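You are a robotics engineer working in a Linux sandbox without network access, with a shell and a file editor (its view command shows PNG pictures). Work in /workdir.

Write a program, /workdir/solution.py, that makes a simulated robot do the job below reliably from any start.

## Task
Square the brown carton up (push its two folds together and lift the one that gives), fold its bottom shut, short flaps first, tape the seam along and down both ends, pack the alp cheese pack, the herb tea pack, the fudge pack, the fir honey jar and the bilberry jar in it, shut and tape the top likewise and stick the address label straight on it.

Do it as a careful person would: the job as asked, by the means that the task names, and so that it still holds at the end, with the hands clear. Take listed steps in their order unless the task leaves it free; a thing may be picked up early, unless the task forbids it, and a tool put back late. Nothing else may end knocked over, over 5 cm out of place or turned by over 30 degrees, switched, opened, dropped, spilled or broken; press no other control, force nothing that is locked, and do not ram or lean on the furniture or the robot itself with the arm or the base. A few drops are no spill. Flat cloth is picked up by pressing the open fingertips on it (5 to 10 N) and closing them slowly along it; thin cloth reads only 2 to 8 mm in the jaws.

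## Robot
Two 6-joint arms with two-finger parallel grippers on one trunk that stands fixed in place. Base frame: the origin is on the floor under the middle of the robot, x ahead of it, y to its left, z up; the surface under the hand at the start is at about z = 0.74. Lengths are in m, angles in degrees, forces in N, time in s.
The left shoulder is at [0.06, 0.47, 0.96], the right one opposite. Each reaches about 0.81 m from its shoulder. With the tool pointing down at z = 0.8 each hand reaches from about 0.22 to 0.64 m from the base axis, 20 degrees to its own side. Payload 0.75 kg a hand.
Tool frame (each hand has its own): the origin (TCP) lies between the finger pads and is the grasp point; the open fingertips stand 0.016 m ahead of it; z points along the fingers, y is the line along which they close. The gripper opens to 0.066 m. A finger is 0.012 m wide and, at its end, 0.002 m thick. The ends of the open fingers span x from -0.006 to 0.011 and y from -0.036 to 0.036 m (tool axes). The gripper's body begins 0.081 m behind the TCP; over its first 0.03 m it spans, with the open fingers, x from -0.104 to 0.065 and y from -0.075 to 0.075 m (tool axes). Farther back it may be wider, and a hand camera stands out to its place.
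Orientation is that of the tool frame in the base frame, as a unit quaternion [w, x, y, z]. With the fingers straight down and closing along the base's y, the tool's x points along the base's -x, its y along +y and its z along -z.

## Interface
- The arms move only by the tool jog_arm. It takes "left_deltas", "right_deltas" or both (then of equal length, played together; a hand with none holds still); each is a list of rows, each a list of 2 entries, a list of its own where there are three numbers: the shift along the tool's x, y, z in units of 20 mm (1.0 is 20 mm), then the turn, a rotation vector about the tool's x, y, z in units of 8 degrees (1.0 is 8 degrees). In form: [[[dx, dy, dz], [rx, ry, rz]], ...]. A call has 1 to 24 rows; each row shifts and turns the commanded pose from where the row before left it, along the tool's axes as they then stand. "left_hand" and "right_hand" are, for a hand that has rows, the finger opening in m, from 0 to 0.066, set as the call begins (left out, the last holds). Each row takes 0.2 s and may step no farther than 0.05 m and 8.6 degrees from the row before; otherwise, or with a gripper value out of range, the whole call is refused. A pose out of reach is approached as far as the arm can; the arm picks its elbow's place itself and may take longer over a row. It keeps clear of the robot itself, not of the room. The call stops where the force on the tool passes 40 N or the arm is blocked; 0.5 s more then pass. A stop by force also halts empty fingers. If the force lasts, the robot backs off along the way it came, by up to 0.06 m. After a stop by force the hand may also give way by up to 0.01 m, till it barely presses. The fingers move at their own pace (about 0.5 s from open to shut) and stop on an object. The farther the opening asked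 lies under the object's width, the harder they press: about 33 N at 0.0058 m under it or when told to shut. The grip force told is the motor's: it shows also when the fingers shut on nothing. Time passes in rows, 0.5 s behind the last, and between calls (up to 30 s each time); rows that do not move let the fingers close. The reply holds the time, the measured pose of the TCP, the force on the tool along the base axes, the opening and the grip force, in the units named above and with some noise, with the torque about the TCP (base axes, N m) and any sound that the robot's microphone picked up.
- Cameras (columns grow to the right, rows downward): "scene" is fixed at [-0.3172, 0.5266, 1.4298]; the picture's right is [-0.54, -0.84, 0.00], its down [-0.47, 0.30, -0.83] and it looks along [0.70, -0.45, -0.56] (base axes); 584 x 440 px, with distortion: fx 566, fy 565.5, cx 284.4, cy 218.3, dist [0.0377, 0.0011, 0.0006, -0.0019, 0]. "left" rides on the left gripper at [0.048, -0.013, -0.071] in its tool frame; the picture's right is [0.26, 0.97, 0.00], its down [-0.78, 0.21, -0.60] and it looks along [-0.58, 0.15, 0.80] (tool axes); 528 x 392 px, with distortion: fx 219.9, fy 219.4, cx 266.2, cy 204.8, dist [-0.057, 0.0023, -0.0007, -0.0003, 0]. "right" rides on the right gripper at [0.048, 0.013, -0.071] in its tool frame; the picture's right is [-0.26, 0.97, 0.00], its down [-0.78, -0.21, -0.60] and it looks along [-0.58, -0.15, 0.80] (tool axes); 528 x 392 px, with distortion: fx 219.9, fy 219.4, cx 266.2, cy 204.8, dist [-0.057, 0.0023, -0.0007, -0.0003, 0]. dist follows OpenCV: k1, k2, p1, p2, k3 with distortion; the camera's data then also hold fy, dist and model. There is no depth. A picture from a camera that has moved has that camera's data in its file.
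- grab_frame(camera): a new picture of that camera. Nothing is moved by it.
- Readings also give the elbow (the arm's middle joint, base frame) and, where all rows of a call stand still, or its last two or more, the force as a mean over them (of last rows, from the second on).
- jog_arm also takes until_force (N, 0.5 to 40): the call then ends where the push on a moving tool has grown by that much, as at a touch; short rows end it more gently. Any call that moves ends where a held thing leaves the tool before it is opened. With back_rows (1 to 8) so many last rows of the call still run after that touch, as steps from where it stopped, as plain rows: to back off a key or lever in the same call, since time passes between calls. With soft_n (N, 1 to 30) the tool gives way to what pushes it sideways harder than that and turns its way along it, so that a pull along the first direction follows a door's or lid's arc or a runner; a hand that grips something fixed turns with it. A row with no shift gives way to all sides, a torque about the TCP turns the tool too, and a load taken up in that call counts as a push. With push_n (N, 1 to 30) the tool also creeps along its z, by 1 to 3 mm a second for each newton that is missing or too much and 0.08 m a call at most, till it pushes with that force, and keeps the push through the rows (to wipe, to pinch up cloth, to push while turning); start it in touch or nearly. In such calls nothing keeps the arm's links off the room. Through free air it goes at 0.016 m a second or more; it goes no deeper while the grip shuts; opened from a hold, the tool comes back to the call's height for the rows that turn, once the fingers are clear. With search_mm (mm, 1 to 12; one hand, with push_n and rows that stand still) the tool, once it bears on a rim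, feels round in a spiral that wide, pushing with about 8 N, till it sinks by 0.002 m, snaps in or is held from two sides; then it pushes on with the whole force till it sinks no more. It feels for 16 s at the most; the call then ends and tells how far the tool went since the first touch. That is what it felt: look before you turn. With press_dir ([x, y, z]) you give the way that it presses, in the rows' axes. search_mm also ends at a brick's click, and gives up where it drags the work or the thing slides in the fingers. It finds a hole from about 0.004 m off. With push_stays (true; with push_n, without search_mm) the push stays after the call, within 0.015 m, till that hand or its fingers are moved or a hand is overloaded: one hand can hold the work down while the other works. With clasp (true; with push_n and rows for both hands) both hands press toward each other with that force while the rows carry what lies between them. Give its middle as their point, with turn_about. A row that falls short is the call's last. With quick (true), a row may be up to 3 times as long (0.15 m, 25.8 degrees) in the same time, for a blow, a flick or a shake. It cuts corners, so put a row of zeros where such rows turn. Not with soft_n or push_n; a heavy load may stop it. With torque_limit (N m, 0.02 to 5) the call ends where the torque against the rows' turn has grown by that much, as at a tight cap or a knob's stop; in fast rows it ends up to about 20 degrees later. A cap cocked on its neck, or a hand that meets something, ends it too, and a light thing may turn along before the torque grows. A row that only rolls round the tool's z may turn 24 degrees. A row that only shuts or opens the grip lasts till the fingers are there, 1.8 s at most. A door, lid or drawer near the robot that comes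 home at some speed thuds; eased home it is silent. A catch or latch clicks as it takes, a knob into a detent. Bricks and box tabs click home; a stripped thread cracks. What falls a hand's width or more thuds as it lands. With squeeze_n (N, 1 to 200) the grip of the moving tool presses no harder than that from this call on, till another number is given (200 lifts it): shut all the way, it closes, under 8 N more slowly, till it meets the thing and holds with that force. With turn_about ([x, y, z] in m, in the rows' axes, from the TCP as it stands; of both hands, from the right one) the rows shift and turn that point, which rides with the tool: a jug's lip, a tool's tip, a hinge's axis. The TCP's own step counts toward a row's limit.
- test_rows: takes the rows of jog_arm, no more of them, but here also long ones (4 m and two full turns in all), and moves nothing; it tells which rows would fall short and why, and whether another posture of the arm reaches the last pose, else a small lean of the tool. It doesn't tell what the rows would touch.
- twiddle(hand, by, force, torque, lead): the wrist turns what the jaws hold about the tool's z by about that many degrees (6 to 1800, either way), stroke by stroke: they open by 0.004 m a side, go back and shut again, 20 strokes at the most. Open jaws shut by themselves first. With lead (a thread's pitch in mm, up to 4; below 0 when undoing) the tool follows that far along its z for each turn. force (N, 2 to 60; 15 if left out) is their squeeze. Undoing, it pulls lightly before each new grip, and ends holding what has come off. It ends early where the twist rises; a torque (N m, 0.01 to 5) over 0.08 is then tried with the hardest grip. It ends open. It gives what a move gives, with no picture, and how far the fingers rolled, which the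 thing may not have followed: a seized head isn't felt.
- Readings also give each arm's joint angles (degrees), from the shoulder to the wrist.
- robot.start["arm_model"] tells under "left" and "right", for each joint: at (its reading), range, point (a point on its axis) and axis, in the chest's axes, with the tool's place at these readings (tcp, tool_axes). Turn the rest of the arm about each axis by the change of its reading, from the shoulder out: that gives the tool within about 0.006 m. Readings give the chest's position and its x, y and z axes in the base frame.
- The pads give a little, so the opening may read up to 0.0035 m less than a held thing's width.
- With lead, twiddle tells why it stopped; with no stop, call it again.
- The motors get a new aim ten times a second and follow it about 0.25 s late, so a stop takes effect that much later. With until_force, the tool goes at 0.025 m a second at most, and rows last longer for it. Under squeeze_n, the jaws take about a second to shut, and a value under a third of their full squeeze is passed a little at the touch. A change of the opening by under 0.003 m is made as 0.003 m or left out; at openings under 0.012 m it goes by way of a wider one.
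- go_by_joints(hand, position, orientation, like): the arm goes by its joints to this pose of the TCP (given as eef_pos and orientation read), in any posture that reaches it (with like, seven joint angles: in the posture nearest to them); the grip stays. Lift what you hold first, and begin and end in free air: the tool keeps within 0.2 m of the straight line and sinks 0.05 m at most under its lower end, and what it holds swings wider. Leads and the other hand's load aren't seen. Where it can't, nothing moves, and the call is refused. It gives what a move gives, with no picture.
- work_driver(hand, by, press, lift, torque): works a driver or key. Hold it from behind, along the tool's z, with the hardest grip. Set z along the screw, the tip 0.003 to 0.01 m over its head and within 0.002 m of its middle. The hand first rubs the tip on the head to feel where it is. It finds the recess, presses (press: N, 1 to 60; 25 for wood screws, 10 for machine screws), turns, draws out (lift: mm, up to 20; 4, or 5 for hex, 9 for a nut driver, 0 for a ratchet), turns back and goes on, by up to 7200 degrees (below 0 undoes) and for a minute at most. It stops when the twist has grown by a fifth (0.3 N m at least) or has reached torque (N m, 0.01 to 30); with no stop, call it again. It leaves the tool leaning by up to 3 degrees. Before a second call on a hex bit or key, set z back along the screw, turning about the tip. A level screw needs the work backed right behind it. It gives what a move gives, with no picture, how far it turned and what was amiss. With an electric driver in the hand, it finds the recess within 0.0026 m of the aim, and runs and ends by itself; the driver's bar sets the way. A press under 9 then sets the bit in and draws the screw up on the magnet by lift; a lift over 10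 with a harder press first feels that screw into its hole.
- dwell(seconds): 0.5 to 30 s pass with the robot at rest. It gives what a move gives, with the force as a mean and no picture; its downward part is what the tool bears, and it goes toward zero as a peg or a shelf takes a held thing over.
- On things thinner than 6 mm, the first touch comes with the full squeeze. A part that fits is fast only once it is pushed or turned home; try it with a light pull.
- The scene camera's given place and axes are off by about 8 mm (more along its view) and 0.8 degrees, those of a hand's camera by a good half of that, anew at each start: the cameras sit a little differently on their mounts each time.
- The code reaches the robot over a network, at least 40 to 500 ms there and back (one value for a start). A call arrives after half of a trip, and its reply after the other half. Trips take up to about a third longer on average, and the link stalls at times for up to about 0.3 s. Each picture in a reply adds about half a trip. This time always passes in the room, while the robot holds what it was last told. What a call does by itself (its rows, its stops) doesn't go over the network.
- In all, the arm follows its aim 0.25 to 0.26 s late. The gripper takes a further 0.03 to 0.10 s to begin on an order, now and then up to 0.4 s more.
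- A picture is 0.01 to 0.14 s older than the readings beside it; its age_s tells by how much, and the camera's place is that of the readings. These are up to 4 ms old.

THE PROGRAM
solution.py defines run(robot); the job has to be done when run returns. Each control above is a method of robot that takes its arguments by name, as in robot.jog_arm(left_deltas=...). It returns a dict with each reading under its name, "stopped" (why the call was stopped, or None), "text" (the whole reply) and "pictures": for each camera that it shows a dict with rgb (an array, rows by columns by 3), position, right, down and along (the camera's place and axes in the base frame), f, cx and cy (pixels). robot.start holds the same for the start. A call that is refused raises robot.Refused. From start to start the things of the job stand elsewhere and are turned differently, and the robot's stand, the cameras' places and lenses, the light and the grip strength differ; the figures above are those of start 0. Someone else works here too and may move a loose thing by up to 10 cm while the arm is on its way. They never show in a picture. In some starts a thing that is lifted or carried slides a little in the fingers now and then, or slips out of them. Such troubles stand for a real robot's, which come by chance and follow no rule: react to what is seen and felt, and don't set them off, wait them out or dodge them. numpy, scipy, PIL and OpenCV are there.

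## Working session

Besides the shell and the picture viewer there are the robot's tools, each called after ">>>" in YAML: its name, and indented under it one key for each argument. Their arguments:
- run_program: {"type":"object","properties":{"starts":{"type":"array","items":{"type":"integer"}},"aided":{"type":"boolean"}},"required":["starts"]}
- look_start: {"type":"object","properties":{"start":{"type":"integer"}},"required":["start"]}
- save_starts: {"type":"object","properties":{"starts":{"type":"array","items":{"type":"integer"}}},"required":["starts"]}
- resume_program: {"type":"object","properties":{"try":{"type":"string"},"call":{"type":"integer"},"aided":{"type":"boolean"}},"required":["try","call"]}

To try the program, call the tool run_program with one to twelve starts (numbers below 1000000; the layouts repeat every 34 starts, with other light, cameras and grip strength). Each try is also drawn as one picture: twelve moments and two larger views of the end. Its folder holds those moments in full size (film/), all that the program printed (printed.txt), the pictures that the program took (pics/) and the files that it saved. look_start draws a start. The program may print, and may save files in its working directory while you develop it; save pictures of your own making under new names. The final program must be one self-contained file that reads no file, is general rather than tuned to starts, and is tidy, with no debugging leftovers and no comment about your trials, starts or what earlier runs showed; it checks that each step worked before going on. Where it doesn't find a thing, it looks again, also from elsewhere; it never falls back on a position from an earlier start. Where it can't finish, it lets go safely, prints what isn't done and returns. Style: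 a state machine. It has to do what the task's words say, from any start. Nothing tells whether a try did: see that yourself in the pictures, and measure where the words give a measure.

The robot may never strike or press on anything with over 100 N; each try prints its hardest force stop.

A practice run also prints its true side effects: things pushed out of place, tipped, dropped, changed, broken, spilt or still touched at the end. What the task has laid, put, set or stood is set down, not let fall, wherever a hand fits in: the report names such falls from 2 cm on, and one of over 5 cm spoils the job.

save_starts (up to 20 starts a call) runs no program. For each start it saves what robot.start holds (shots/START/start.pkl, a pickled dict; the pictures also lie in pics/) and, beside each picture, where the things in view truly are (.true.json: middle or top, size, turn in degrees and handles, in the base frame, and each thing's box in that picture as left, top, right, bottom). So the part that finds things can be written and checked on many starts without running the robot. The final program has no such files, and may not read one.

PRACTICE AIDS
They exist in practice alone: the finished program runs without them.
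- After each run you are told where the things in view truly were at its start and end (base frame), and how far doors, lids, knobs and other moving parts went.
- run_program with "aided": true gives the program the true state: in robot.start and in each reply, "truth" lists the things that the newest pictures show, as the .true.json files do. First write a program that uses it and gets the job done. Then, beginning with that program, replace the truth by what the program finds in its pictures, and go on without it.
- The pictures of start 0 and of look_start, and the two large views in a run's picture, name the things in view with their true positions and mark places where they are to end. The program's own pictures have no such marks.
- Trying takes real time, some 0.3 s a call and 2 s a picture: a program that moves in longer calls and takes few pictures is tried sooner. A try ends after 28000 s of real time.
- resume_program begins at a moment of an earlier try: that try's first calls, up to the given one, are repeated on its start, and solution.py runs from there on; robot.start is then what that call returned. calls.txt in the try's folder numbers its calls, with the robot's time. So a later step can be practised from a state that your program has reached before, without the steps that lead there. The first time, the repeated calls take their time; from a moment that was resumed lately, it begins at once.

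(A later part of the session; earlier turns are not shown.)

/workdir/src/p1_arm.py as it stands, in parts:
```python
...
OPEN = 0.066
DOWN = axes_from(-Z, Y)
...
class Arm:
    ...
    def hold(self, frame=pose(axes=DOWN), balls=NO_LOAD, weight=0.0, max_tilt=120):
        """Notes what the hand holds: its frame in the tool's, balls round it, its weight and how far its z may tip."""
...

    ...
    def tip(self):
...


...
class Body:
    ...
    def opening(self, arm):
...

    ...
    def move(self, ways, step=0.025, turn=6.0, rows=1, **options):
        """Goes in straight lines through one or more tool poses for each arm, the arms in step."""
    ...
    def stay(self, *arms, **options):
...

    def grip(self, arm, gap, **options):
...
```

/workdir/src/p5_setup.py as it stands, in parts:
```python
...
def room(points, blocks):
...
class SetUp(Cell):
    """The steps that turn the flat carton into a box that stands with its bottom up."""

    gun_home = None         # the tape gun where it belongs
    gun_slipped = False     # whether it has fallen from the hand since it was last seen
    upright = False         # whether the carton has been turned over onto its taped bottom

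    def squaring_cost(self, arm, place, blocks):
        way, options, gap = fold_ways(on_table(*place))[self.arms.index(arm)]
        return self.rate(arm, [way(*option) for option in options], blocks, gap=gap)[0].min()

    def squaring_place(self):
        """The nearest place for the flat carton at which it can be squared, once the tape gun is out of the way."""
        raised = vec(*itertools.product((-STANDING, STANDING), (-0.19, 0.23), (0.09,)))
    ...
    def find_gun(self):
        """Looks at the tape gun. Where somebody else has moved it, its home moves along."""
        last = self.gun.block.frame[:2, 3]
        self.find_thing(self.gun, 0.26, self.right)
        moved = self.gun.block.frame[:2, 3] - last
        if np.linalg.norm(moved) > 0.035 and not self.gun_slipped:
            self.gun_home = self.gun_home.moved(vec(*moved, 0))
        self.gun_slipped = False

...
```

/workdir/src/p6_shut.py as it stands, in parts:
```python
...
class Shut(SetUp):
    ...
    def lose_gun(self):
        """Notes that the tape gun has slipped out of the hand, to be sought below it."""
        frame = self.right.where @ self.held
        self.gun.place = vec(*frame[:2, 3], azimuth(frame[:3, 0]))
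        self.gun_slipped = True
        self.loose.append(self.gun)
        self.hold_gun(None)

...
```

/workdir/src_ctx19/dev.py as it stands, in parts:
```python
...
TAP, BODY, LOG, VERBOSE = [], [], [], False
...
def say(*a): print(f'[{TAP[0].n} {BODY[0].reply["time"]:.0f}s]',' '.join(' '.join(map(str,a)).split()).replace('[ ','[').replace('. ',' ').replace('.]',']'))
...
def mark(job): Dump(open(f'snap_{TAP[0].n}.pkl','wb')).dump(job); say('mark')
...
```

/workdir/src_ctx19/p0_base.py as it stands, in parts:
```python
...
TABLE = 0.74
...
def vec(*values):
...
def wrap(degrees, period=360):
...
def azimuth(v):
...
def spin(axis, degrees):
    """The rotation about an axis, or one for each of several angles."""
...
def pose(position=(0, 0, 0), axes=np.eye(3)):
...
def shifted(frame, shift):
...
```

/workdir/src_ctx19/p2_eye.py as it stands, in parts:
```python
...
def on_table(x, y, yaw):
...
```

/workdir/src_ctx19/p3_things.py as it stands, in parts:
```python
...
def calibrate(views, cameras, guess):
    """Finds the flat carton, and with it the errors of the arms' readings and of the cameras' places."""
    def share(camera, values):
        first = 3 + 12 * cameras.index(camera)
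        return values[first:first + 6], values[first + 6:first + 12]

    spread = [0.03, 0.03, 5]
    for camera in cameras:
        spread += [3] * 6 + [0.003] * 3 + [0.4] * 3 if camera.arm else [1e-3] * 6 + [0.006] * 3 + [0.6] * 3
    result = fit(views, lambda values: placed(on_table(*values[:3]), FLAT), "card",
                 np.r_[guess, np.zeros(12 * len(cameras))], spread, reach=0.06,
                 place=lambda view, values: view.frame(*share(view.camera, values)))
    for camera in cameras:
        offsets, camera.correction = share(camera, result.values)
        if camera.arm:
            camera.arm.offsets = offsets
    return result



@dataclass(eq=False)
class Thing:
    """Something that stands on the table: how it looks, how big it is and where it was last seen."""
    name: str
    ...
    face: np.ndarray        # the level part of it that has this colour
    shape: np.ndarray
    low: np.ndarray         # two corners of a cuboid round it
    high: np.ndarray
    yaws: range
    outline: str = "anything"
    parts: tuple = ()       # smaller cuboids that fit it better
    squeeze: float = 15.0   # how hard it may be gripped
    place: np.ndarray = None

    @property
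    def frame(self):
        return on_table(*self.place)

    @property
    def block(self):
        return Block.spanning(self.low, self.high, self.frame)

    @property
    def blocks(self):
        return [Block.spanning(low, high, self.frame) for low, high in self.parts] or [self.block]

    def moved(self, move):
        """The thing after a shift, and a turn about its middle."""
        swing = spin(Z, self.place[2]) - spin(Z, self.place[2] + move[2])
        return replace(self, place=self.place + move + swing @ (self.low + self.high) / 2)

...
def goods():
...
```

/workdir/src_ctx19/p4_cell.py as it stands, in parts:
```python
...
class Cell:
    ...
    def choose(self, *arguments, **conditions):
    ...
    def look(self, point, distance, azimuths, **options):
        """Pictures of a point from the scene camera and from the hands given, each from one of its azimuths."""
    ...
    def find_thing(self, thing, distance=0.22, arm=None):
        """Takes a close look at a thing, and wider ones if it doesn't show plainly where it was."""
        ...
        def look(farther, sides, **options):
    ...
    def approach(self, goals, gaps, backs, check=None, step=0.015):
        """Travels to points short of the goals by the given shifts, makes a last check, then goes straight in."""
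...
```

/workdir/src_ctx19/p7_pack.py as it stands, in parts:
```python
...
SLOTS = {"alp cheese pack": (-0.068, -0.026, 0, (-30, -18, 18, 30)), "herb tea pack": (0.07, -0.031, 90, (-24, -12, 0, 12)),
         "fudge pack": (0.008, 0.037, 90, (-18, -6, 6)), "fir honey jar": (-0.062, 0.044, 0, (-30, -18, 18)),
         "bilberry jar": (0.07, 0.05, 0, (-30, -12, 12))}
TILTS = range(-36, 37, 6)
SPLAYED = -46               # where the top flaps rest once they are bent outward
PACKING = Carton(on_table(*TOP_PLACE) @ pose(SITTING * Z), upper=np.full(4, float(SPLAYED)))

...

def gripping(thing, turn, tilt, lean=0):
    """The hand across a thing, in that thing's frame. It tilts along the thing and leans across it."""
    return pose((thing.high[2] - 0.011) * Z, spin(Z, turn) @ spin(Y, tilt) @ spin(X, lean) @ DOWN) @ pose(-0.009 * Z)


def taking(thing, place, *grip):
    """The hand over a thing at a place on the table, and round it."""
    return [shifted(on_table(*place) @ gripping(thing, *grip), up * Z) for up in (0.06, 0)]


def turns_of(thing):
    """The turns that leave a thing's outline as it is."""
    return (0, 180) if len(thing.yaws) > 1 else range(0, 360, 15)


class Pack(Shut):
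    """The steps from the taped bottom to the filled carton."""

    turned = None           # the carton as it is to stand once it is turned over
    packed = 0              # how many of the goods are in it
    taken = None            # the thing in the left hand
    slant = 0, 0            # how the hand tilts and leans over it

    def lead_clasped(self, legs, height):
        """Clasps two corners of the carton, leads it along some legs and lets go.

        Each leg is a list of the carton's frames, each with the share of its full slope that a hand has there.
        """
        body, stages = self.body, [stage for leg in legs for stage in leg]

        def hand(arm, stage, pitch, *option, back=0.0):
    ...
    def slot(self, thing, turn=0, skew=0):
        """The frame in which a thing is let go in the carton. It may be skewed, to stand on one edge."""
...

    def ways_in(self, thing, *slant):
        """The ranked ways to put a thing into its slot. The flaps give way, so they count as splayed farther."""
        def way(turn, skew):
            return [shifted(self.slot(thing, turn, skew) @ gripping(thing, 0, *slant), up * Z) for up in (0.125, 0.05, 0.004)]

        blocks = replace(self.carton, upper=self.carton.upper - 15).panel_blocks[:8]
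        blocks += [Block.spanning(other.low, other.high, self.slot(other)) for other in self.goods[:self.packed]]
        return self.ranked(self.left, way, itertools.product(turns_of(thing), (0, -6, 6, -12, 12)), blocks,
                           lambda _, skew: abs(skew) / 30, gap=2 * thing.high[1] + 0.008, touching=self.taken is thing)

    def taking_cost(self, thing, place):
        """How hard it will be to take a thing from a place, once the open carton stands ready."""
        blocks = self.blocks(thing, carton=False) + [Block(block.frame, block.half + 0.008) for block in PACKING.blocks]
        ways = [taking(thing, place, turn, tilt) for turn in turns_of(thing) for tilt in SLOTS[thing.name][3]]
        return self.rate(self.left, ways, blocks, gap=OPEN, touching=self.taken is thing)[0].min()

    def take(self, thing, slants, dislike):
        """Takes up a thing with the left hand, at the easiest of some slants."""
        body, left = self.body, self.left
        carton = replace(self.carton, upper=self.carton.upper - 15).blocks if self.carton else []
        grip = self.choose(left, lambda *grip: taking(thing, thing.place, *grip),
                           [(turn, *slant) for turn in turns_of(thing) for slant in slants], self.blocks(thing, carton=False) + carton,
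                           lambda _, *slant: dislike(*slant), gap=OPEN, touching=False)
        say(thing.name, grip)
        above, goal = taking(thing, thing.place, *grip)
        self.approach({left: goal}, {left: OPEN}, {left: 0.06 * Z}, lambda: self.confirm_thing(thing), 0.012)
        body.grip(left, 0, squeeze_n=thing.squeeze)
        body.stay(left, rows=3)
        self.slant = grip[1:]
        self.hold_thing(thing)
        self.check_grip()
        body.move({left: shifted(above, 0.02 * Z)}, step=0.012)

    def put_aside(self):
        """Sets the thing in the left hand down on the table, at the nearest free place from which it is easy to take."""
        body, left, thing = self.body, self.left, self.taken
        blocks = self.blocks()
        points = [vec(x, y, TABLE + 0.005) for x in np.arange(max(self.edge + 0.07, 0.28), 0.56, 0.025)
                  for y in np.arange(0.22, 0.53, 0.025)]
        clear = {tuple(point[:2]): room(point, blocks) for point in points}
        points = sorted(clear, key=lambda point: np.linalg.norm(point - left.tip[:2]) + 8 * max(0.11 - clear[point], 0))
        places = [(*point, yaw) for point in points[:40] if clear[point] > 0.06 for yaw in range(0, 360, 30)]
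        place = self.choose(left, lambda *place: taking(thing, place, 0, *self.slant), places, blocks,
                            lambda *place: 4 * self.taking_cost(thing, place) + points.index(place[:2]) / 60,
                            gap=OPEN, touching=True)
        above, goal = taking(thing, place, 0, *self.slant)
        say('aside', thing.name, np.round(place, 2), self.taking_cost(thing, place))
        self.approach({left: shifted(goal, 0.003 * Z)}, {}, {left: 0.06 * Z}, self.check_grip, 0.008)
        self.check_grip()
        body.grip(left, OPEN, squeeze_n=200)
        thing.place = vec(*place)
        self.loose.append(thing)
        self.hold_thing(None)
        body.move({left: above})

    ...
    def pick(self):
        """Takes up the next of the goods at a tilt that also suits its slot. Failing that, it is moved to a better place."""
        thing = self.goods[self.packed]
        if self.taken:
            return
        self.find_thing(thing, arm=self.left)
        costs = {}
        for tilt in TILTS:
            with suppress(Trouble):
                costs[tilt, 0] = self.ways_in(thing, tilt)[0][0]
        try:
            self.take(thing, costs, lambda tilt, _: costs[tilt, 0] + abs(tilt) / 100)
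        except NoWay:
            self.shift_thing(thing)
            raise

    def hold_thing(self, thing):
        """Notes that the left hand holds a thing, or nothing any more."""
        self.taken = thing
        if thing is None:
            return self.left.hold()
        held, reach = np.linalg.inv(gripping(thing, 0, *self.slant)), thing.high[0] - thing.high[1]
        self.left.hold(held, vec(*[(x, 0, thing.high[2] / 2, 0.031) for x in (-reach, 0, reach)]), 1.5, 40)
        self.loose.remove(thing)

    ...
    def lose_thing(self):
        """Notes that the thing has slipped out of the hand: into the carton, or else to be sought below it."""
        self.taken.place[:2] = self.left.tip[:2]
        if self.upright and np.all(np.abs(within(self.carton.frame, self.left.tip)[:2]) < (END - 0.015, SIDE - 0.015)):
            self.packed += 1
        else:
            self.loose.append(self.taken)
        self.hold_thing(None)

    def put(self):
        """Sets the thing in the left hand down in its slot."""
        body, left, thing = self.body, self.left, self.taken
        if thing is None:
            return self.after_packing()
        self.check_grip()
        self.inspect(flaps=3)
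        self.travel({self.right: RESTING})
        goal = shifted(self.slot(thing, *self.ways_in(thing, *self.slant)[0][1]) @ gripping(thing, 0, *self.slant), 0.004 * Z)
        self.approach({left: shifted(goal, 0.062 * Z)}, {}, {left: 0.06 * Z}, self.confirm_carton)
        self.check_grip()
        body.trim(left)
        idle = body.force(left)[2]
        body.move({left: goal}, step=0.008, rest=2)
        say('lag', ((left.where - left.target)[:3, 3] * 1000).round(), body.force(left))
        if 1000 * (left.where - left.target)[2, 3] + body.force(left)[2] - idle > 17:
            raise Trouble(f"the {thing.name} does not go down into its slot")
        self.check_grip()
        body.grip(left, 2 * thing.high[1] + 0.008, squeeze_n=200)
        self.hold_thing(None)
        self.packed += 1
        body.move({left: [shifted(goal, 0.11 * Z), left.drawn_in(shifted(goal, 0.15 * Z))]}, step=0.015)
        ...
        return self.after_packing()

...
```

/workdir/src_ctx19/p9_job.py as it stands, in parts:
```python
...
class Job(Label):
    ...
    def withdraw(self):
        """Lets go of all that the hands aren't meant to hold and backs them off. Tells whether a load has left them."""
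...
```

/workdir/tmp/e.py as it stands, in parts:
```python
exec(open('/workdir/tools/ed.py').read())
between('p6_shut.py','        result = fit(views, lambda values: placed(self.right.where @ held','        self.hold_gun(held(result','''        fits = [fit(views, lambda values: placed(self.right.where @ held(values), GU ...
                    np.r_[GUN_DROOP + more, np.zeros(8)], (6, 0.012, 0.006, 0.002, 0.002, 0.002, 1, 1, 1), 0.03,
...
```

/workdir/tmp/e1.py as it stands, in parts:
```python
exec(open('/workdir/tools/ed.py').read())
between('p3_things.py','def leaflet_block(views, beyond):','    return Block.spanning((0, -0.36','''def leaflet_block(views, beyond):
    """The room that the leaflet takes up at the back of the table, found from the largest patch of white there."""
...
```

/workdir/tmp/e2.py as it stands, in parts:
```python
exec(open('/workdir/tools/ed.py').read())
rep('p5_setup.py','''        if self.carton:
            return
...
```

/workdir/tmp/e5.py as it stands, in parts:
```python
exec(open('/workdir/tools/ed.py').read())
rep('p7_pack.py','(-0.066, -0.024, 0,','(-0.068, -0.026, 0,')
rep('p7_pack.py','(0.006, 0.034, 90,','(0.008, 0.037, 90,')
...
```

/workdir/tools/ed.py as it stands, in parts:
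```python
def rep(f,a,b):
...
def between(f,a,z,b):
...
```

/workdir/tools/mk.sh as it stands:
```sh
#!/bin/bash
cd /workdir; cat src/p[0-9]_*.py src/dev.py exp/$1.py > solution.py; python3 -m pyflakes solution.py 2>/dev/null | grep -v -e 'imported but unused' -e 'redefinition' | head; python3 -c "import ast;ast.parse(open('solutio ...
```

View /workdir/tmp/m.png

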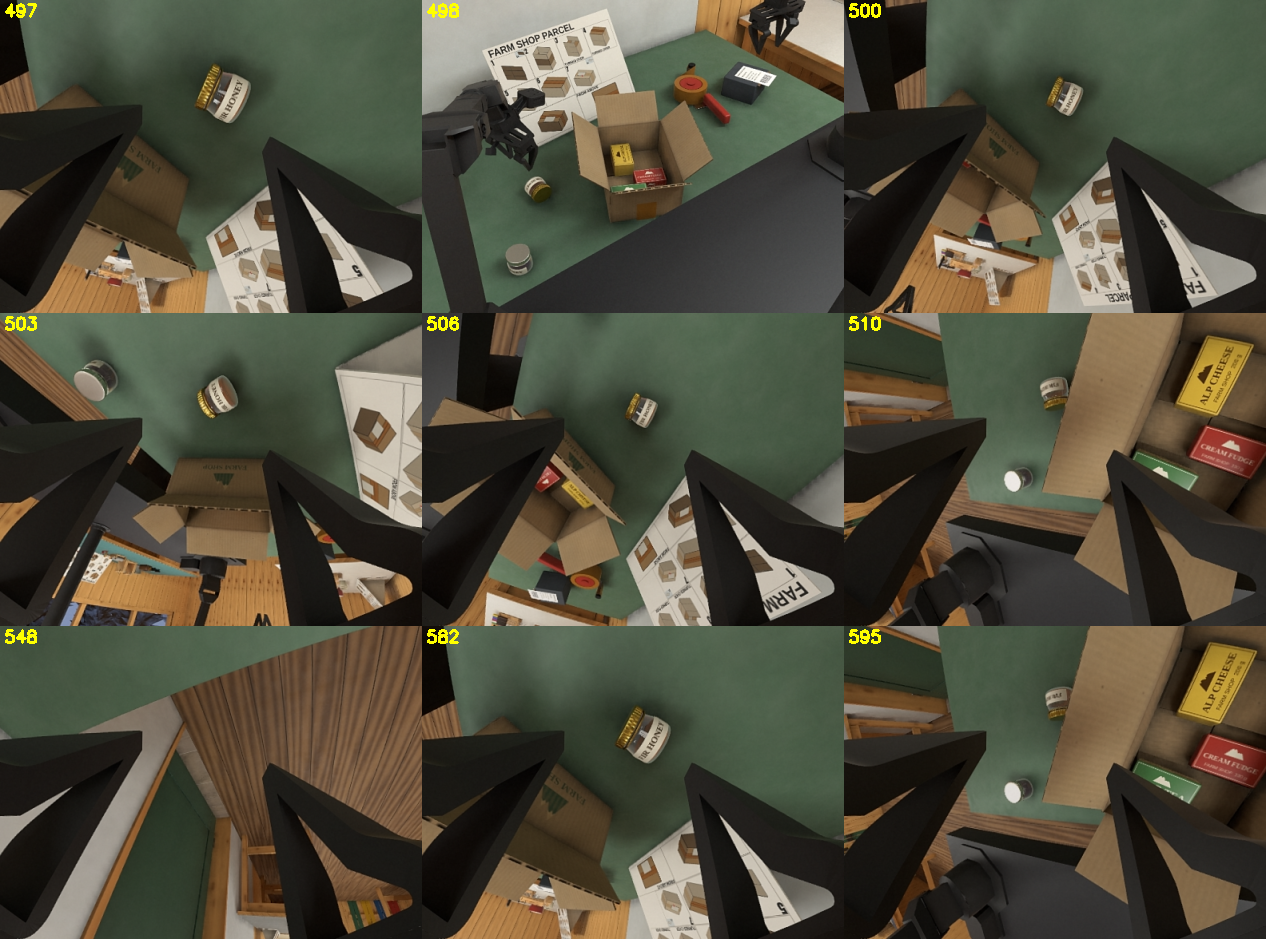

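```bash
cd /workdir && cp -r src src_ctx21a && python3 - <<'E'
exec(open('/workdir/tools/ed.py').read())
rep('p3_things.py','''    return result



@dataclass(eq=False)''','''    return result


TOPPLED = pose((-0.0245, 0, 0.0255), spin(Y, 90))       # a jar's frame when it lies on its side, its lid toward x


@dataclass(eq=False)''')
rep('p3_things.py','''    place: np.ndarray = None

    @property
    def frame(self):
        return on_table(*self.place)
''','''    place: np.ndarray = None
    slipped: bool = False   # whether it has fallen from a hand, and may have come to rest in any way
    toppled: bool = False

    def frame_at(self, place):
        return on_table(*place) @ (TOPPLED if self.toppled else np.eye(4))

    @property
    def frame(self):
        return self.frame_at(self.place)
''')
rep('p5_setup.py','''    gun_slipped = False     # whether it has fallen from the hand since it was last seen
''','')
rep('p5_setup.py','not self.gun_slipped:','not self.gun.slipped:')
rep('p5_setup.py','self.gun_slipped = False','self.gun.slipped = False')
rep('p6_shut.py','''        self.gun.place = vec(*frame[:2, 3], azimuth(frame[:3, 0]))
        self.gun_slipped = True
''','''        self.gun.place, self.gun.slipped = vec(*frame[:2, 3], azimuth(frame[:3, 0])), True
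''')
between('p7_pack.py','def gripping(thing','class Pack(Shut):','''def gripping(thing, turn, tilt, lean=0):
    """The hand across a thing, in that thing's frame. It tilts along the thing and leans across it."""
    height = thing.high[2] / 2 if thing.toppled else thing.high[2] - 0.011
    return pose(height * Z, spin(Z, turn) @ spin(Y, tilt) @ spin(X, lean) @ DOWN) @ pose(-0.009 * Z)


def taking(thing, place, grasp):
    """The hand over a thing at a place on the table, and round it."""
    return [shifted(thing.frame_at(place) @ grasp, up * Z) for up in (0.06, 0)]


def turns_of(thing):
    """The turns that leave a thing's outline as it is."""
    return (0, 180) if len(thing.yaws) > 1 or thing.toppled else range(0, 360, 15)


''')
rep('p7_pack.py','''    slant = 0, 0            # how the hand tilts and leans over it
''','''    grasp = None            # the hand's frame in that of the thing
''')
rep('p7_pack.py','def ways_in(self, thing, *slant):','def ways_in(self, thing, grasp):')
rep('p7_pack.py','self.slot(thing, turn, skew) @ gripping(thing, 0, *slant), up','self.slot(thing, turn, skew) @ grasp, up')
rep('p7_pack.py','''        ways = [taking(thing, place, turn, tilt) for turn in turns_of(thing) for tilt in SLOTS[thing.name][3]]
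''','''        tilts = RIGHTING if thing.toppled else SLOTS[thing.name][3]
        ways = [taking(thing, place, gripping(thing, turn, tilt)) for turn in turns_of(thing) for tilt in tilts]
''')
rep('p7_pack.py','''TILTS = range(-36, 37, 6)
''','''TILTS = range(-36, 37, 6)
RIGHTING = (-54, -45, -36, 36, 45, 54)      # the tilts from its axis at which a toppled jar can be taken and stood up
''')
rep('p7_pack.py','lambda *grip: taking(thing, thing.place, *grip),','lambda *grip: taking(thing, thing.place, gripping(thing, *grip)),')
rep('p7_pack.py','''        above, goal = taking(thing, thing.place, *grip)
''','''        self.grasp = gripping(thing, *grip)
        above, goal = taking(thing, thing.place, self.grasp)
''')
rep('p7_pack.py','''        self.slant = grip[1:]
''','')
rep('p7_pack.py','taking(thing, place, 0, *self.slant), places','taking(thing, place, self.grasp), places')
rep('p7_pack.py','above, goal = taking(thing, place, 0, *self.slant)','above, goal = taking(thing, place, self.grasp)')
rep('p7_pack.py','self.ways_in(thing, tilt)[0][0]','self.ways_in(thing, gripping(thing, 0, tilt))[0][0]')
rep('p7_pack.py','''        held, reach = np.linalg.inv(gripping(thing, 0, *self.slant)), thing.high[0] - thing.high[1]
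        self.left.hold(held, vec(*[(x, 0, thing.high[2] / 2, 0.031) for x in (-reach, 0, reach)]), 1.5, 40)
''','''        reach = thing.high[0] - thing.high[1]
        self.left.hold(np.linalg.inv(self.grasp), vec(*[(x, 0, thing.high[2] / 2, 0.031) for x in (-reach, 0, reach)]),
                       1.5, 130 if thing.toppled else 40)
''')
rep('p7_pack.py','self.slot(thing, *self.ways_in(thing, *self.slant)[0][1]) @ gripping(thing, 0, *self.slant), 0.004','self.slot(thing, *self.ways_in(thing, self.grasp)[0][1]) @ self.grasp, 0.004')
rep('p7_pack.py','''        self.taken.place[:2] = self.left.tip[:2]
''','''        self.taken.place[:2], self.taken.slipped = self.left.tip[:2], True
''')
E
grep -n "slant" src/*.py | grep -v "^src/p5"; cat tools/ed.py
cat > exp/x.py <<'E'
def lay(job,thing,yaws,look=True):
    """take the standing jar deep and tilted, lay it down"""
    body,left=job.body,job.left
    job.find_thing(thing,arm=left)
    def deep(turn,tilt): return pose(0.0245*Z,spin(Z,turn)@spin(Y,tilt)@DOWN)@pose(-0.009*Z)
    g=job.choose(left,lambda *g:taking(thing,thing.place,deep(*g)),itertools.product(range(0,360,15),(-54,-45,45,54)),job.blocks(thing),gap=OPEN,touching=False)
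    above,goal=taking(thing,thing.place,deep(*g))
    job.approach({left:goal},{left:OPEN},{left:0.06*Z},None,0.012); body.grip(left,0,squeeze_n=15); body.stay(left,rows=3); say('gap',body.opening(left))
    thing.toppled=True; job.grasp=deep(0,g[1]) if g[1]<0 else deep(180,g[1]); job.hold_thing(thing); body.move({left:shifted(above,0.02*Z)},step=0.012)
    blocks=job.blocks(); pts=[vec(x,y,TABLE+.005) for x in np.arange(max(job.edge+.07,.28),.56,.025) for y in np.arange(.18,.5,.025)]
    pts=[p for p in pts if room(p,blocks)>0.06]
    place=job.choose(left,lambda *p:taking(thing,p,job.grasp),[(*p[:2],y) for p in pts for y in range(0,360,15)],blocks,lambda *p:abs(wrap(p[2]-yaws))/30+2*np.linalg.norm(vec(*p[:2])-thing.place[:2]),gap=OPEN,touching=True)
    above,goal=taking(thing,place,job.grasp); say('lay',thing.name,np.round(place,3))
    job.approach({left:shifted(goal,0.003*Z)},{},{left:0.06*Z},None,0.008); body.grip(left,OPEN,squeeze_n=200); thing.place=vec(*place); job.loose.append(thing); job.hold_thing(None); body.move({left:above})
def looks(job,thing):
    c=thing.block.frame[:3,3]; arm=job.left
    for far,sides,o in (1,(-40,0,40),dict(elevations=(65,80))),(1.5,(-40,0,40),dict(elevations=(65,80))),(1.5,(-100,100),{}):
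        job.look(c,0.22*far,{arm:azimuth(arm.shoulder-c)+vec(*sides)},**o)
    say('LOOKS',thing.name,thing.toppled,thing.place,TAP[0].truth.get(thing.name)); mark(job)
def fix(job):
    for v in job.fields.values(): v.rgb=v.brightness=v.roughness=None
    rng=np.random.default_rng(int(job.flat[0]*1e5))
    for thing in job.goods[3:]:
        try:
            looks(job,thing); lay(job,thing,rng.uniform(0,360)); looks(job,thing)
        except Trouble as e: say('T',e); job.withdraw()
    job.state='done'
E
for r in 082_start108 082_start102 082_start107 082_start104; do bash tools/st.sh $r | tr '\n' ' ' | grep -o "[0-9]* [0-9]*s\] pick\|pick[^ ]* [0-9]*" | head -5 | tr '\n' ';'; echo; done; cat tools/st.sh
```

```text
src/p7_pack.py:21:    slant = (52 if arm.name == "left" else 45) + swing
src/p7_pack.py:22:    outward, across = heading(-slant), heading(90 - slant)
src/p7_pack.py:23:    point = vec(END, -SIDE, height) + (back - OPEN / 2 * sin(2 * slant)) * outward + OPEN / 2 * cos(2 * slant) * across
src/p7_pack.py:224:    def take(self, thing, slants, dislike):
src/p7_pack.py:225:        """Takes up a thing with the left hand, at the easiest of some slants."""
src/p7_pack.py:229:                           [(turn, *slant) for turn in turns_of(thing) for slant in slants], self.blocks(thing, carton=False) + carton,
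src/p7_pack.py:230:                           lambda _, *slant: dislike(*slant), gap=OPEN, touching=False)
def rep(f,a,b):
    f='/workdir/src/'+f; s=open(f).read(); assert s.count(a)==1,(f,s.count(a),a[:60]); open(f,'w').write(s.replace(a,b))
def between(f,a,z,b):
    f='/workdir/src/'+f; s=open(f).read(); assert s.count(a)==1,(f,s.count(a),a[:60]); i=s.index(a); j=s.index(z,i+1) if z else len(s); open(f,'w').write(s[:i]+b+s[j:])
pick;485 ;pick;518 ;pick;550 ;pick;578 ;pick;608 ;
pick;395 ;pick;428 ;pick;459 ;pick;492 ;pick;520 ;
pick;373 ;pick;407 ;pick;433 ;pick;465 ;pick;497 ;
pick;387 ;pick;419 ;pick;449 ;pick;480 ;pick;512 ;
#!/bin/bash
# st.sh RUN_startN: the states with their first calls, and troubles
grep -E '^\[[0-9]+ [0-9]+s\] [a-z_]+$|^While' /workdir/runs/$1/printed.txt | sed -E 's/^\[([0-9]+) [0-9]+s\] /\1 /; s/^While[^:]*: (.{0,50}).*/<<\1>>/' | tr '\n' ';'; echo
```

```bash
cd /workdir && ls -d runs/079_* runs/080_* 2>/dev/null; for r in runs/079_*; do echo $r $(bash tools/st.sh $(basename $r) | grep -o "[0-9]* pick" | tr '\n' ' '); done; for r in 082_start108 082_start102 082_start107 082_start104; do echo $r $(bash tools/st.sh $r | grep -o "[0-9]* pick" | tr '\n' ' '); done
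```

```text
runs/079_start34
runs/079_start35
runs/079_start36
runs/079_start37
runs/079_start40
runs/079_start41
runs/079_start48
runs/079_start52
runs/079_start53
runs/079_start58
runs/079_start66
runs/079_start67
runs/080_start0
runs/080_start14
runs/080_start22
runs/080_start28
runs/080_start32
runs/080_start53
runs/080_start66
runs/080_start8
runs/079_start34 471 pick 502 pick 514 pick 554 pick 581 pick 613 pick
runs/079_start35 351 pick 383 pick 416 pick 447 pick 478 pick
runs/079_start36 372 pick 403 pick 431 pick 460 pick 491 pick
runs/079_start37 413 pick 444 pick 477 pick 507 pick 540 pick
runs/079_start40 364 pick 380 pick 396 pick 416 pick 447 pick 478 pick 510 pick 541 pick
runs/079_start41 346 pick 377 pick 407 pick 438 pick 467 pick
runs/079_start48 391 pick 421 pick 453 pick 482 pick 513 pick
runs/079_start52 356 pick 387 pick 420 pick 451 pick 482 pick
runs/079_start53
runs/079_start58 400 pick 429 pick 445 pick 475 pick 506 pick 537 pick
runs/079_start66
runs/079_start67 350 pick 365 pick 381 pick 411 pick 428 pick 455 pick 489 pick 519 pick 534 pick
082_start108 474 pick 506 pick 537 pick 567 pick 597 pick
082_start102 383 pick 415 pick 448 pick 479 pick 509 pick
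082_start107 362 pick 393 pick 422 pick 453 pick 485 pick
082_start104 376 pick 407 pick 437 pick 468 pick 499 pick
```

```bash
cd /workdir && X=1 python3 tools/res.py 082_start108:567 082_start102:479 082_start107:453 082_start104:468 079_start34:581 079_start35:447 079_start36:460 079_start37:507 079_start41:438 079_start48:482
```

```text
(no output)
```

>>> resume_program:
  try: "082_start102"
  call: 479
  aided: true

```text
start 102: the program ran to its end; ended at 969 s after 67 calls; force stops 0; side effects: none; picture: runs/087_start102/film.png
truly, at the start (base frame, m): brown carton middle [0.387, -0.003, 0.742], turned -63.0 degrees; alp cheese pack middle [0.303, 0.24, 0.761], turned -24.0 degrees; brown carton inside top [0.342, -0.026, 0.828], turned -63.0 degrees; herb tea pack middle [0.356, 0.436, 0.762], turned -78.0 degrees; fudge pack middle [0.427, 0.233, 0.756], turned 44.0 degrees; fir honey jar middle [0.523, 0.209, 0.764], turned 104.0 degrees; bilberry jar middle [0.3, 0.335, 0.764], turned -164.0 degrees; address label middle [0.483, -0.588, 0.815], turned -68.0 degrees; brown carton left bottom flap middle [0.286, -0.016, 0.749], turned to 0.0 degrees (shut 90.0, open 0.0); brown carton front bottom flap middle [0.299, -0.049, 0.742], turned to 0.0 degrees (shut 90.0, open 0.0); brown carton left wall middle [0.37, 0.028, 0.749], turned to 2.0 degrees (shut 90.0, open 0.0); brown carton left top flap middle [0.455, 0.071, 0.749], turned to 0.0 degrees (shut 90.0, open 0.0); brown carton back bottom flap middle [0.376, -0.2, 0.752], turned to 0.0 degrees (shut 90.0, open 0.0); brown carton front top flap middle [0.474, 0.042, 0.742], turned to 0.0 degrees (shut 90.0, open 0.0); brown carton back wall middle [0.464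, -0.154, 0.752], turned to 178.0 degrees (shut 90.0, open 0.0); brown carton back top flap middle [0.552, -0.109, 0.752], turned to 0.0 degrees (shut 90.0, open 0.0)
truly, at the end (base frame, m): brown carton middle [0.401, 0.054, 0.797], turned -26.0 degrees; alp cheese pack middle [0.439, -0.029, 0.768], turned -25.0 degrees; brown carton inside top [0.364, -0.024, 0.748], turned -26.0 degrees; herb tea pack middle [0.314, 0.036, 0.77], turned -116.0 degrees; fudge pack middle [0.345, -0.055, 0.76], turned -115.0 degrees; fir honey jar middle [0.483, 0.486, 0.766], turned 61.0 degrees; bilberry jar middle [0.342, 0.226, 0.766], turned 89.0 degrees; address label middle [0.483, -0.588, 0.815], turned -68.0 degrees; brown carton left top flap middle [0.229, 0.04, 0.88], turned to -44.0 degrees (shut 90.0, open 0.0); brown carton front top flap middle [0.414, 0.08, 0.885], turned to -43.0 degrees (shut 90.0, open 0.0); brown carton left wall middle [0.256, 0.028, 0.797], turned to 88.5 degrees (shut 90.0, open 0.0); brown carton front bottom flap middle [0.383, 0.015, 0.742], turned to 90.0 degrees (shut 90.0, open 0.0); brown carton back top flap middle [0.317, -0.132, 0.883], turned to -45.5 degrees (shut 90.0, open 0.0); brown carton back wall middle [0.33, -0.104, 0.797], turned to 91.5 degrees (shut 90.0, open 0.0); brown carton back bottom flap middle [0.349, -0.065, 0.742], turned to 90.1 degrees (shut 90.0, open 0.0); brown carton right top flap middle [0.504, -0.091, 0.879], turned to -46.8 degrees (shut 90.0, open 0.0)
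truly, parts that move: brown carton left bottom flap turns from 90 (shut) to 0 (open) degrees: 0 at the start, 0 to 148.4 on the way, 89.8 at the end; brown carton front bottom flap turns from 90 (shut) to 0 (open) degrees: 0 at the start, 0 to 90.3 on the way, 90 at the end; brown carton left wall turns from 90 (shut) to 0 (open) degrees: 2 at the start, 2 to 135 on the way, 88.5 at the end; brown carton left top flap turns from 90 (shut) to 0 (open) degrees: 0 at the start, -82.4 to 0 on the way, -44 at the end; brown carton back bottom flap turns from 90 (shut) to 0 (open) degrees: 0 at the start, -2.6 to 90.3 on the way, 90.1 at the end; brown carton front top flap turns from 90 (shut) to 0 (open) degrees: 0 at the start, -81 to 2.6 on the way, -43 at the end; brown carton back wall turns from 90 (shut) to 0 (open) degrees: 178 at the start, 45 to 178 on the way, 91.5 at the end; brown carton back top flap turns from 90 (shut) to 0 (open) degrees: 0 at the start, -84.7 to 2.3 on the way, -45.5 at the end
```

>>> resume_program:
  try: "082_start108"
  call: 567
  aided: true

```text
start 108: the program ran to its end; ended at 1169 s after 63 calls; force stops 0; side effects: none; picture: runs/088_start108/film.png
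truly, at the start (base frame, m): brown carton middle [0.405, 0.048, 0.742], turned -78.0 degrees; alp cheese pack middle [0.362, 0.257, 0.761], turned 44.0 degrees; brown carton inside top [0.357, 0.038, 0.828], turned -78.0 degrees; herb tea pack middle [0.461, 0.297, 0.762], turned 86.0 degrees; fudge pack middle [0.639, 0.366, 0.756], turned 135.0 degrees; fir honey jar middle [0.365, 0.404, 0.764], turned 97.0 degrees; bilberry jar middle [0.534, 0.424, 0.764], turned -3.0 degrees; address label middle [0.413, -0.53, 0.815], turned -83.0 degrees; brown carton back bottom flap middle [0.343, -0.139, 0.752], turned to 0.0 degrees (shut 90.0, open 0.0); brown carton back wall middle [0.44, -0.119, 0.752], turned to 178.0 degrees (shut 90.0, open 0.0); brown carton front bottom flap middle [0.308, 0.028, 0.742], turned to 0.0 degrees (shut 90.0, open 0.0); brown carton left bottom flap middle [0.305, 0.063, 0.749], turned to 0.0 degrees (shut 90.0, open 0.0); brown carton left wall middle [0.398, 0.082, 0.749], turned to 2.0 degrees (shut 90.0, open 0.0); brown carton back top flap middle [0.536, -0.099, 0.752], turned to 0.0 degrees (shut 90.0, open 0.0); brown carton front top flap middle [0.502, 0.068, 0.742], turned to 0.0 degrees (shut 90.0, open 0.0); brown carton left top flap middle [0.491, 0.101, 0.749], turned to 0.0 degrees (shut 90.0, open 0.0)
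truly, at the end (base frame, m): brown carton middle [0.396, 0.059, 0.797], turned -27.0 degrees; alp cheese pack middle [0.427, -0.025, 0.768], turned 152.0 degrees; brown carton inside top [0.357, -0.019, 0.748], turned -27.0 degrees; herb tea pack middle [0.31, 0.041, 0.77], turned 62.0 degrees; fudge pack middle [0.334, -0.05, 0.76], turned 65.0 degrees; fir honey jar middle [0.356, 0.403, 0.766], turned 18.0 degrees; bilberry jar middle [0.538, 0.434, 0.766], turned 15.0 degrees; address label middle [0.413, -0.53, 0.815], turned -83.0 degrees; brown carton back top flap middle [0.31, -0.127, 0.883], turned to -47.0 degrees (shut 90.0, open 0.0); label feeder middle [0.439, -0.527, 0.777], turned -83.0 degrees; red tape gun middle [0.495, -0.343, 0.769], turned -5.0 degrees; brown carton right top flap middle [0.498, -0.088, 0.878], turned to -48.4 degrees (shut 90.0, open 0.0); brown carton back wall middle [0.324, -0.099, 0.797], turned to 92.3 degrees (shut 90.0, open 0.0); brown carton right wall middle [0.469, -0.075, 0.797], turned to 87.7 degrees (shut 90.0, open 0.0)
truly, parts that move: brown carton back bottom flap turns from 90 (shut) to 0 (open) degrees: 0 at the start, -2.5 to 90.3 on the way, 90.1 at the end; brown carton back wall turns from 90 (shut) to 0 (open) degrees: 178 at the start, 45 to 178 on the way, 92.3 at the end; brown carton front bottom flap turns from 90 (shut) to 0 (open) degrees: 0 at the start, 0 to 90.3 on the way, 90.1 at the end; brown carton left bottom flap turns from 90 (shut) to 0 (open) degrees: 0 at the start, 0 to 148.4 on the way, 89.8 at the end; brown carton left wall turns from 90 (shut) to 0 (open) degrees: 2 at the start, 2 to 135 on the way, 87.7 at the end; brown carton back top flap turns from 90 (shut) to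 0 (open) degrees: 0 at the start, -87.1 to 2.5 on the way, -47 at the end; brown carton front top flap turns from 90 (shut) to 0 (open) degrees: 0 at the start, -84.5 to 2.7 on the way, -45.4 at the end; brown carton left top flap turns from 90 (shut) to 0 (open) degrees: 0 at the start, -87.9 to 0 on the way, -47.4 at the end
```

>>> resume_program:
  try: "082_start107"
  call: 453
  aided: true

```text
start 107: the program ran to its end; ended at 892 s after 64 calls; force stops 0; side effects: none; picture: runs/089_start107/film.png
truly, at the start (base frame, m): brown carton middle [0.368, 0.135, 0.742], turned -90.0 degrees; alp cheese pack middle [0.296, 0.422, 0.761], turned -92.0 degrees; brown carton inside top [0.318, 0.135, 0.828], turned -90.0 degrees; herb tea pack middle [0.541, 0.388, 0.762], turned -117.0 degrees; fudge pack middle [0.36, 0.332, 0.756], turned -168.0 degrees; fir honey jar middle [0.348, 0.546, 0.764], turned -177.0 degrees; bilberry jar middle [0.218, 0.499, 0.764], turned -15.0 degrees; address label middle [0.343, -0.4, 0.815], turned -90.0 degrees; brown carton back bottom flap middle [0.269, -0.035, 0.752], turned to 0.0 degrees (shut 90.0, open 0.0); brown carton front bottom flap middle [0.269, 0.135, 0.742], turned to 0.0 degrees (shut 90.0, open 0.0); brown carton back wall middle [0.368, -0.035, 0.752], turned to 178.0 degrees (shut 90.0, open 0.0); brown carton left bottom flap middle [0.273, 0.17, 0.749], turned to 0.0 degrees (shut 90.0, open 0.0); brown carton left wall middle [0.368, 0.17, 0.749], turned to 2.0 degrees (shut 90.0, open 0.0); brown carton back top flap middle [0.467, -0.035, 0.752], turned to 0.0 degrees (shut 90.0, open 0.0); brown carton front top flap middle [0.467, 0.135, 0.742], turned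 to 0.0 degrees (shut 90.0, open 0.0); brown carton left top flap middle [0.463, 0.17, 0.749], turned to 0.0 degrees (shut 90.0, open 0.0)
truly, at the end (base frame, m): brown carton middle [0.391, 0.062, 0.797], turned -26.0 degrees; alp cheese pack middle [0.426, -0.024, 0.768], turned -27.0 degrees; brown carton inside top [0.352, -0.016, 0.748], turned -26.0 degrees; herb tea pack middle [0.31, 0.042, 0.77], turned -116.0 degrees; fudge pack middle [0.334, -0.047, 0.76], turned 64.0 degrees; fir honey jar middle [0.473, 0.3, 0.766], turned -90.0 degrees; bilberry jar middle [0.271, 0.258, 0.766], turned -70.0 degrees; address label middle [0.341, -0.405, 0.815], turned -87.0 degrees; brown carton front top flap middle [0.404, 0.089, 0.884], turned to -44.6 degrees (shut 90.0, open 0.0); label feeder middle [0.366, -0.404, 0.777], turned -87.0 degrees; brown carton back top flap middle [0.304, -0.124, 0.883], turned to -46.0 degrees (shut 90.0, open 0.0); brown carton left top flap middle [0.216, 0.05, 0.879], turned to -46.7 degrees (shut 90.0, open 0.0); red tape gun middle [0.418, -0.273, 0.769], turned 7.0 degrees; brown carton left wall middle [0.245, 0.037, 0.797], turned to 88.4 degrees (shut 90.0, open 0.0); brown carton front bottom flap middle [0.371, 0.023, 0.742], turned to 90.1 degrees (shut 90.0, open 0.0); brown carton back wall middle [0.318, -0.096, 0.797], turned to 91.6 degrees (shut 90.0, open 0.0)
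truly, parts that move: brown carton back bottom flap turns from 90 (shut) to 0 (open) degrees: 0 at the start, -2.5 to 90.5 on the way, 90.1 at the end; brown carton front bottom flap turns from 90 (shut) to 0 (open) degrees: 0 at the start, 0 to 90.5 on the way, 90.1 at the end; brown carton back wall turns from 90 (shut) to 0 (open) degrees: 178 at the start, 45 to 178 on the way, 91.6 at the end; brown carton left bottom flap turns from 90 (shut) to 0 (open) degrees: 0 at the start, 0 to 148.2 on the way, 89.8 at the end; brown carton left wall turns from 90 (shut) to 0 (open) degrees: 2 at the start, 2 to 135 on the way, 88.4 at the end; brown carton back top flap turns from 90 (shut) to 0 (open) degrees: 0 at the start, -85.7 to 2.4 on the way, -46 at the end; brown carton front top flap turns from 90 (shut) to 0 (open) degrees: 0 at the start, -83.6 to 3.3 on the way, -44.6 at the end; brown carton left top flap turns from 90 (shut) to 0 (open) degrees: 0 at the start, -87 to 0 on the way, -46.7 at the end
```

>>> resume_program:
  try: "082_start104"
  call: 468
  aided: true

```text
start 104: the program ran to its end; ended at 812 s after 42 calls; force stops 0; side effects: none; picture: runs/090_start104/film.png
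truly, at the start (base frame, m): brown carton middle [0.389, 0.124, 0.742], turned -79.0 degrees; alp cheese pack middle [0.398, 0.362, 0.761], turned 173.0 degrees; brown carton inside top [0.341, 0.114, 0.828], turned -79.0 degrees; herb tea pack middle [0.555, 0.295, 0.762], turned -92.0 degrees; fudge pack middle [0.553, 0.457, 0.756], turned 79.0 degrees; fir honey jar middle [0.378, 0.507, 0.764], turned -87.0 degrees; bilberry jar middle [0.674, 0.411, 0.764], turned -126.0 degrees; address label middle [0.377, -0.448, 0.815], turned -59.0 degrees; brown carton back bottom flap middle [0.325, -0.062, 0.752], turned to 0.0 degrees (shut 90.0, open 0.0); brown carton back wall middle [0.422, -0.043, 0.752], turned to 178.0 degrees (shut 90.0, open 0.0); brown carton front bottom flap middle [0.292, 0.105, 0.742], turned to 0.0 degrees (shut 90.0, open 0.0); brown carton left bottom flap middle [0.29, 0.14, 0.749], turned to 0.0 degrees (shut 90.0, open 0.0); brown carton left wall middle [0.383, 0.158, 0.749], turned to 2.0 degrees (shut 90.0, open 0.0); brown carton back top flap middle [0.519, -0.024, 0.752], turned to 0.0 degrees (shut 90.0, open 0.0); brown carton front top flap middle [0.486, 0.143, 0.742], turned to 0.0 degrees (shut 90.0, open 0.0); brown carton left top flap middle [0.476, 0.176, 0.749], turned to 0.0 degrees (shut 90.0, open 0.0)
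truly, at the end (base frame, m): brown carton middle [0.394, 0.064, 0.797], turned -26.0 degrees; alp cheese pack middle [0.426, -0.019, 0.768], turned -27.0 degrees; herb tea pack middle [0.307, 0.044, 0.77], turned -115.0 degrees; fudge pack middle [0.331, -0.047, 0.761], turned 64.0 degrees; fir honey jar middle [0.394, 0.476, 0.766], turned -33.0 degrees; bilberry jar middle [0.674, 0.411, 0.764], turned -126.0 degrees; address label middle [0.377, -0.448, 0.815], turned -59.0 degrees; label feeder middle [0.399, -0.434, 0.777], turned -59.0 degrees; brown carton back top flap middle [0.309, -0.121, 0.884], turned to -43.9 degrees (shut 90.0, open 0.0); brown carton front top flap middle [0.407, 0.09, 0.885], turned to -42.3 degrees (shut 90.0, open 0.0); red tape gun middle [0.472, -0.271, 0.769], turned 5.0 degrees; brown carton back wall middle [0.322, -0.094, 0.797], turned to 91.4 degrees (shut 90.0, open 0.0); brown carton right top flap middle [0.495, -0.081, 0.879], turned to -45.6 degrees (shut 90.0, open 0.0); brown carton right wall middle [0.467, -0.069, 0.797], turned to 88.6 degrees (shut 90.0, open 0.0)
truly, parts that move: brown carton back bottom flap turns from 90 (shut) to 0 (open) degrees: 0 at the start, -2.7 to 90.4 on the way, 90.1 at the end; brown carton back wall turns from 90 (shut) to 0 (open) degrees: 178 at the start, 45 to 178 on the way, 91.4 at the end; brown carton front bottom flap turns from 90 (shut) to 0 (open) degrees: 0 at the start, 0 to 90.4 on the way, 90.1 at the end; brown carton left bottom flap turns from 90 (shut) to 0 (open) degrees: 0 at the start, 0 to 148.1 on the way, 89.9 at the end; brown carton left wall turns from 90 (shut) to 0 (open) degrees: 2 at the start, 2 to 135 on the way, 88.6 at the end; brown carton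 back top flap turns from 90 (shut) to 0 (open) degrees: 0 at the start, -82.6 to 3 on the way, -43.9 at the end; brown carton front top flap turns from 90 (shut) to 0 (open) degrees: 0 at the start, -80 to 2.7 on the way, -42.3 at the end; brown carton left top flap turns from 90 (shut) to 0 (open) degrees: 0 at the start, -86.4 to 0 on the way, -46.3 at the end
```

>>> resume_program:
  try: "079_start35"
  call: 447
  aided: true

```text
start 35: the program ran to its end; ended at 907 s after 63 calls; force stops 0; side effects: none; picture: runs/091_start35/film.png
truly, at the start (base frame, m): brown carton middle [0.418, 0.085, 0.742], turned -90.0 degrees; alp cheese pack middle [0.353, 0.302, 0.761], turned 19.0 degrees; brown carton inside top [0.368, 0.085, 0.828], turned -90.0 degrees; herb tea pack middle [0.52, 0.42, 0.762], turned -135.0 degrees; fudge pack middle [0.486, 0.273, 0.756], turned 155.0 degrees; fir honey jar middle [0.382, 0.494, 0.764], turned -117.0 degrees; bilberry jar middle [0.268, 0.436, 0.764], turned 41.0 degrees; address label middle [0.393, -0.45, 0.815], turned -90.0 degrees; brown carton front bottom flap middle [0.319, 0.085, 0.742], turned to 0.0 degrees (shut 90.0, open 0.0); brown carton back bottom flap middle [0.319, -0.085, 0.752], turned to 0.0 degrees (shut 90.0, open 0.0); brown carton left bottom flap middle [0.323, 0.12, 0.749], turned to 0.0 degrees (shut 90.0, open 0.0); brown carton right bottom flap middle [0.323, -0.12, 0.745], turned to -0.0 degrees (shut 90.0, open 0.0); brown carton back wall middle [0.418, -0.085, 0.752], turned to 178.0 degrees (shut 90.0, open 0.0); brown carton left wall middle [0.418, 0.12, 0.749], turned to 2.0 degrees (shut 90.0, open 0.0); brown carton right wall middle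 [0.418, -0.12, 0.745], turned to 2.0 degrees (shut 90.0, open 0.0); brown carton front top flap middle [0.517, 0.085, 0.742], turned to 0.0 degrees (shut 90.0, open 0.0)
truly, at the end (base frame, m): brown carton middle [0.401, 0.052, 0.797], turned -26.0 degrees; alp cheese pack middle [0.433, -0.025, 0.768], turned 152.0 degrees; herb tea pack middle [0.31, 0.037, 0.77], turned 63.0 degrees; fudge pack middle [0.34, -0.051, 0.76], turned 63.0 degrees; fir honey jar middle [0.463, 0.478, 0.766], turned -121.0 degrees; bilberry jar middle [0.344, 0.404, 0.766], turned 148.0 degrees; address label middle [0.393, -0.45, 0.815], turned -90.0 degrees; label feeder middle [0.419, -0.45, 0.777], turned -90.0 degrees; brown carton back top flap middle [0.312, -0.131, 0.884], turned to -44.3 degrees (shut 90.0, open 0.0); red tape gun middle [0.468, -0.292, 0.769], turned 4.0 degrees; brown carton back wall middle [0.325, -0.104, 0.797], turned to 90.2 degrees (shut 90.0, open 0.0); brown carton right top flap middle [0.5, -0.092, 0.88], turned to -44.3 degrees (shut 90.0, open 0.0); brown carton right wall middle [0.472, -0.079, 0.797], turned to 89.8 degrees (shut 90.0, open 0.0); brown carton front top flap middle [0.414, 0.08, 0.884], turned to -44.7 degrees (shut 90.0, open 0.0)
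truly, parts that move: brown carton front bottom flap turns from 90 (shut) to 0 (open) degrees: 0 at the start, -1.5 to 90.3 on the way, 90.1 at the end; brown carton back bottom flap turns from 90 (shut) to 0 (open) degrees: 0 at the start, -2.5 to 90.3 on the way, 90.1 at the end; brown carton left bottom flap turns from 90 (shut) to 0 (open) degrees: 0 at the start, 0 to 139 on the way, 89.8 at the end; brown carton right bottom flap turns from 90 (shut) to 0 (open) degrees: -0 at the start, -0 to 147.8 on the way, 89.8 at the end; brown carton back wall turns from 90 (shut) to 0 (open) degrees: 178 at the start, 45 to 178 on the way, 90.2 at the end; brown carton left wall turns from 90 (shut) to 0 (open) degrees: 2 at the start, 2 to 135 on the way, 89.8 at the end; brown carton right wall turns from 90 (shut) to 0 (open) degrees: 2 at the start, 2 to 135 on the way, 89.8 at the end; brown carton front top flap turns from 90 (shut) to 0 (open) degrees: 0 at the start, -83.2 to 1.6 on the way, -44.7 at the end
```

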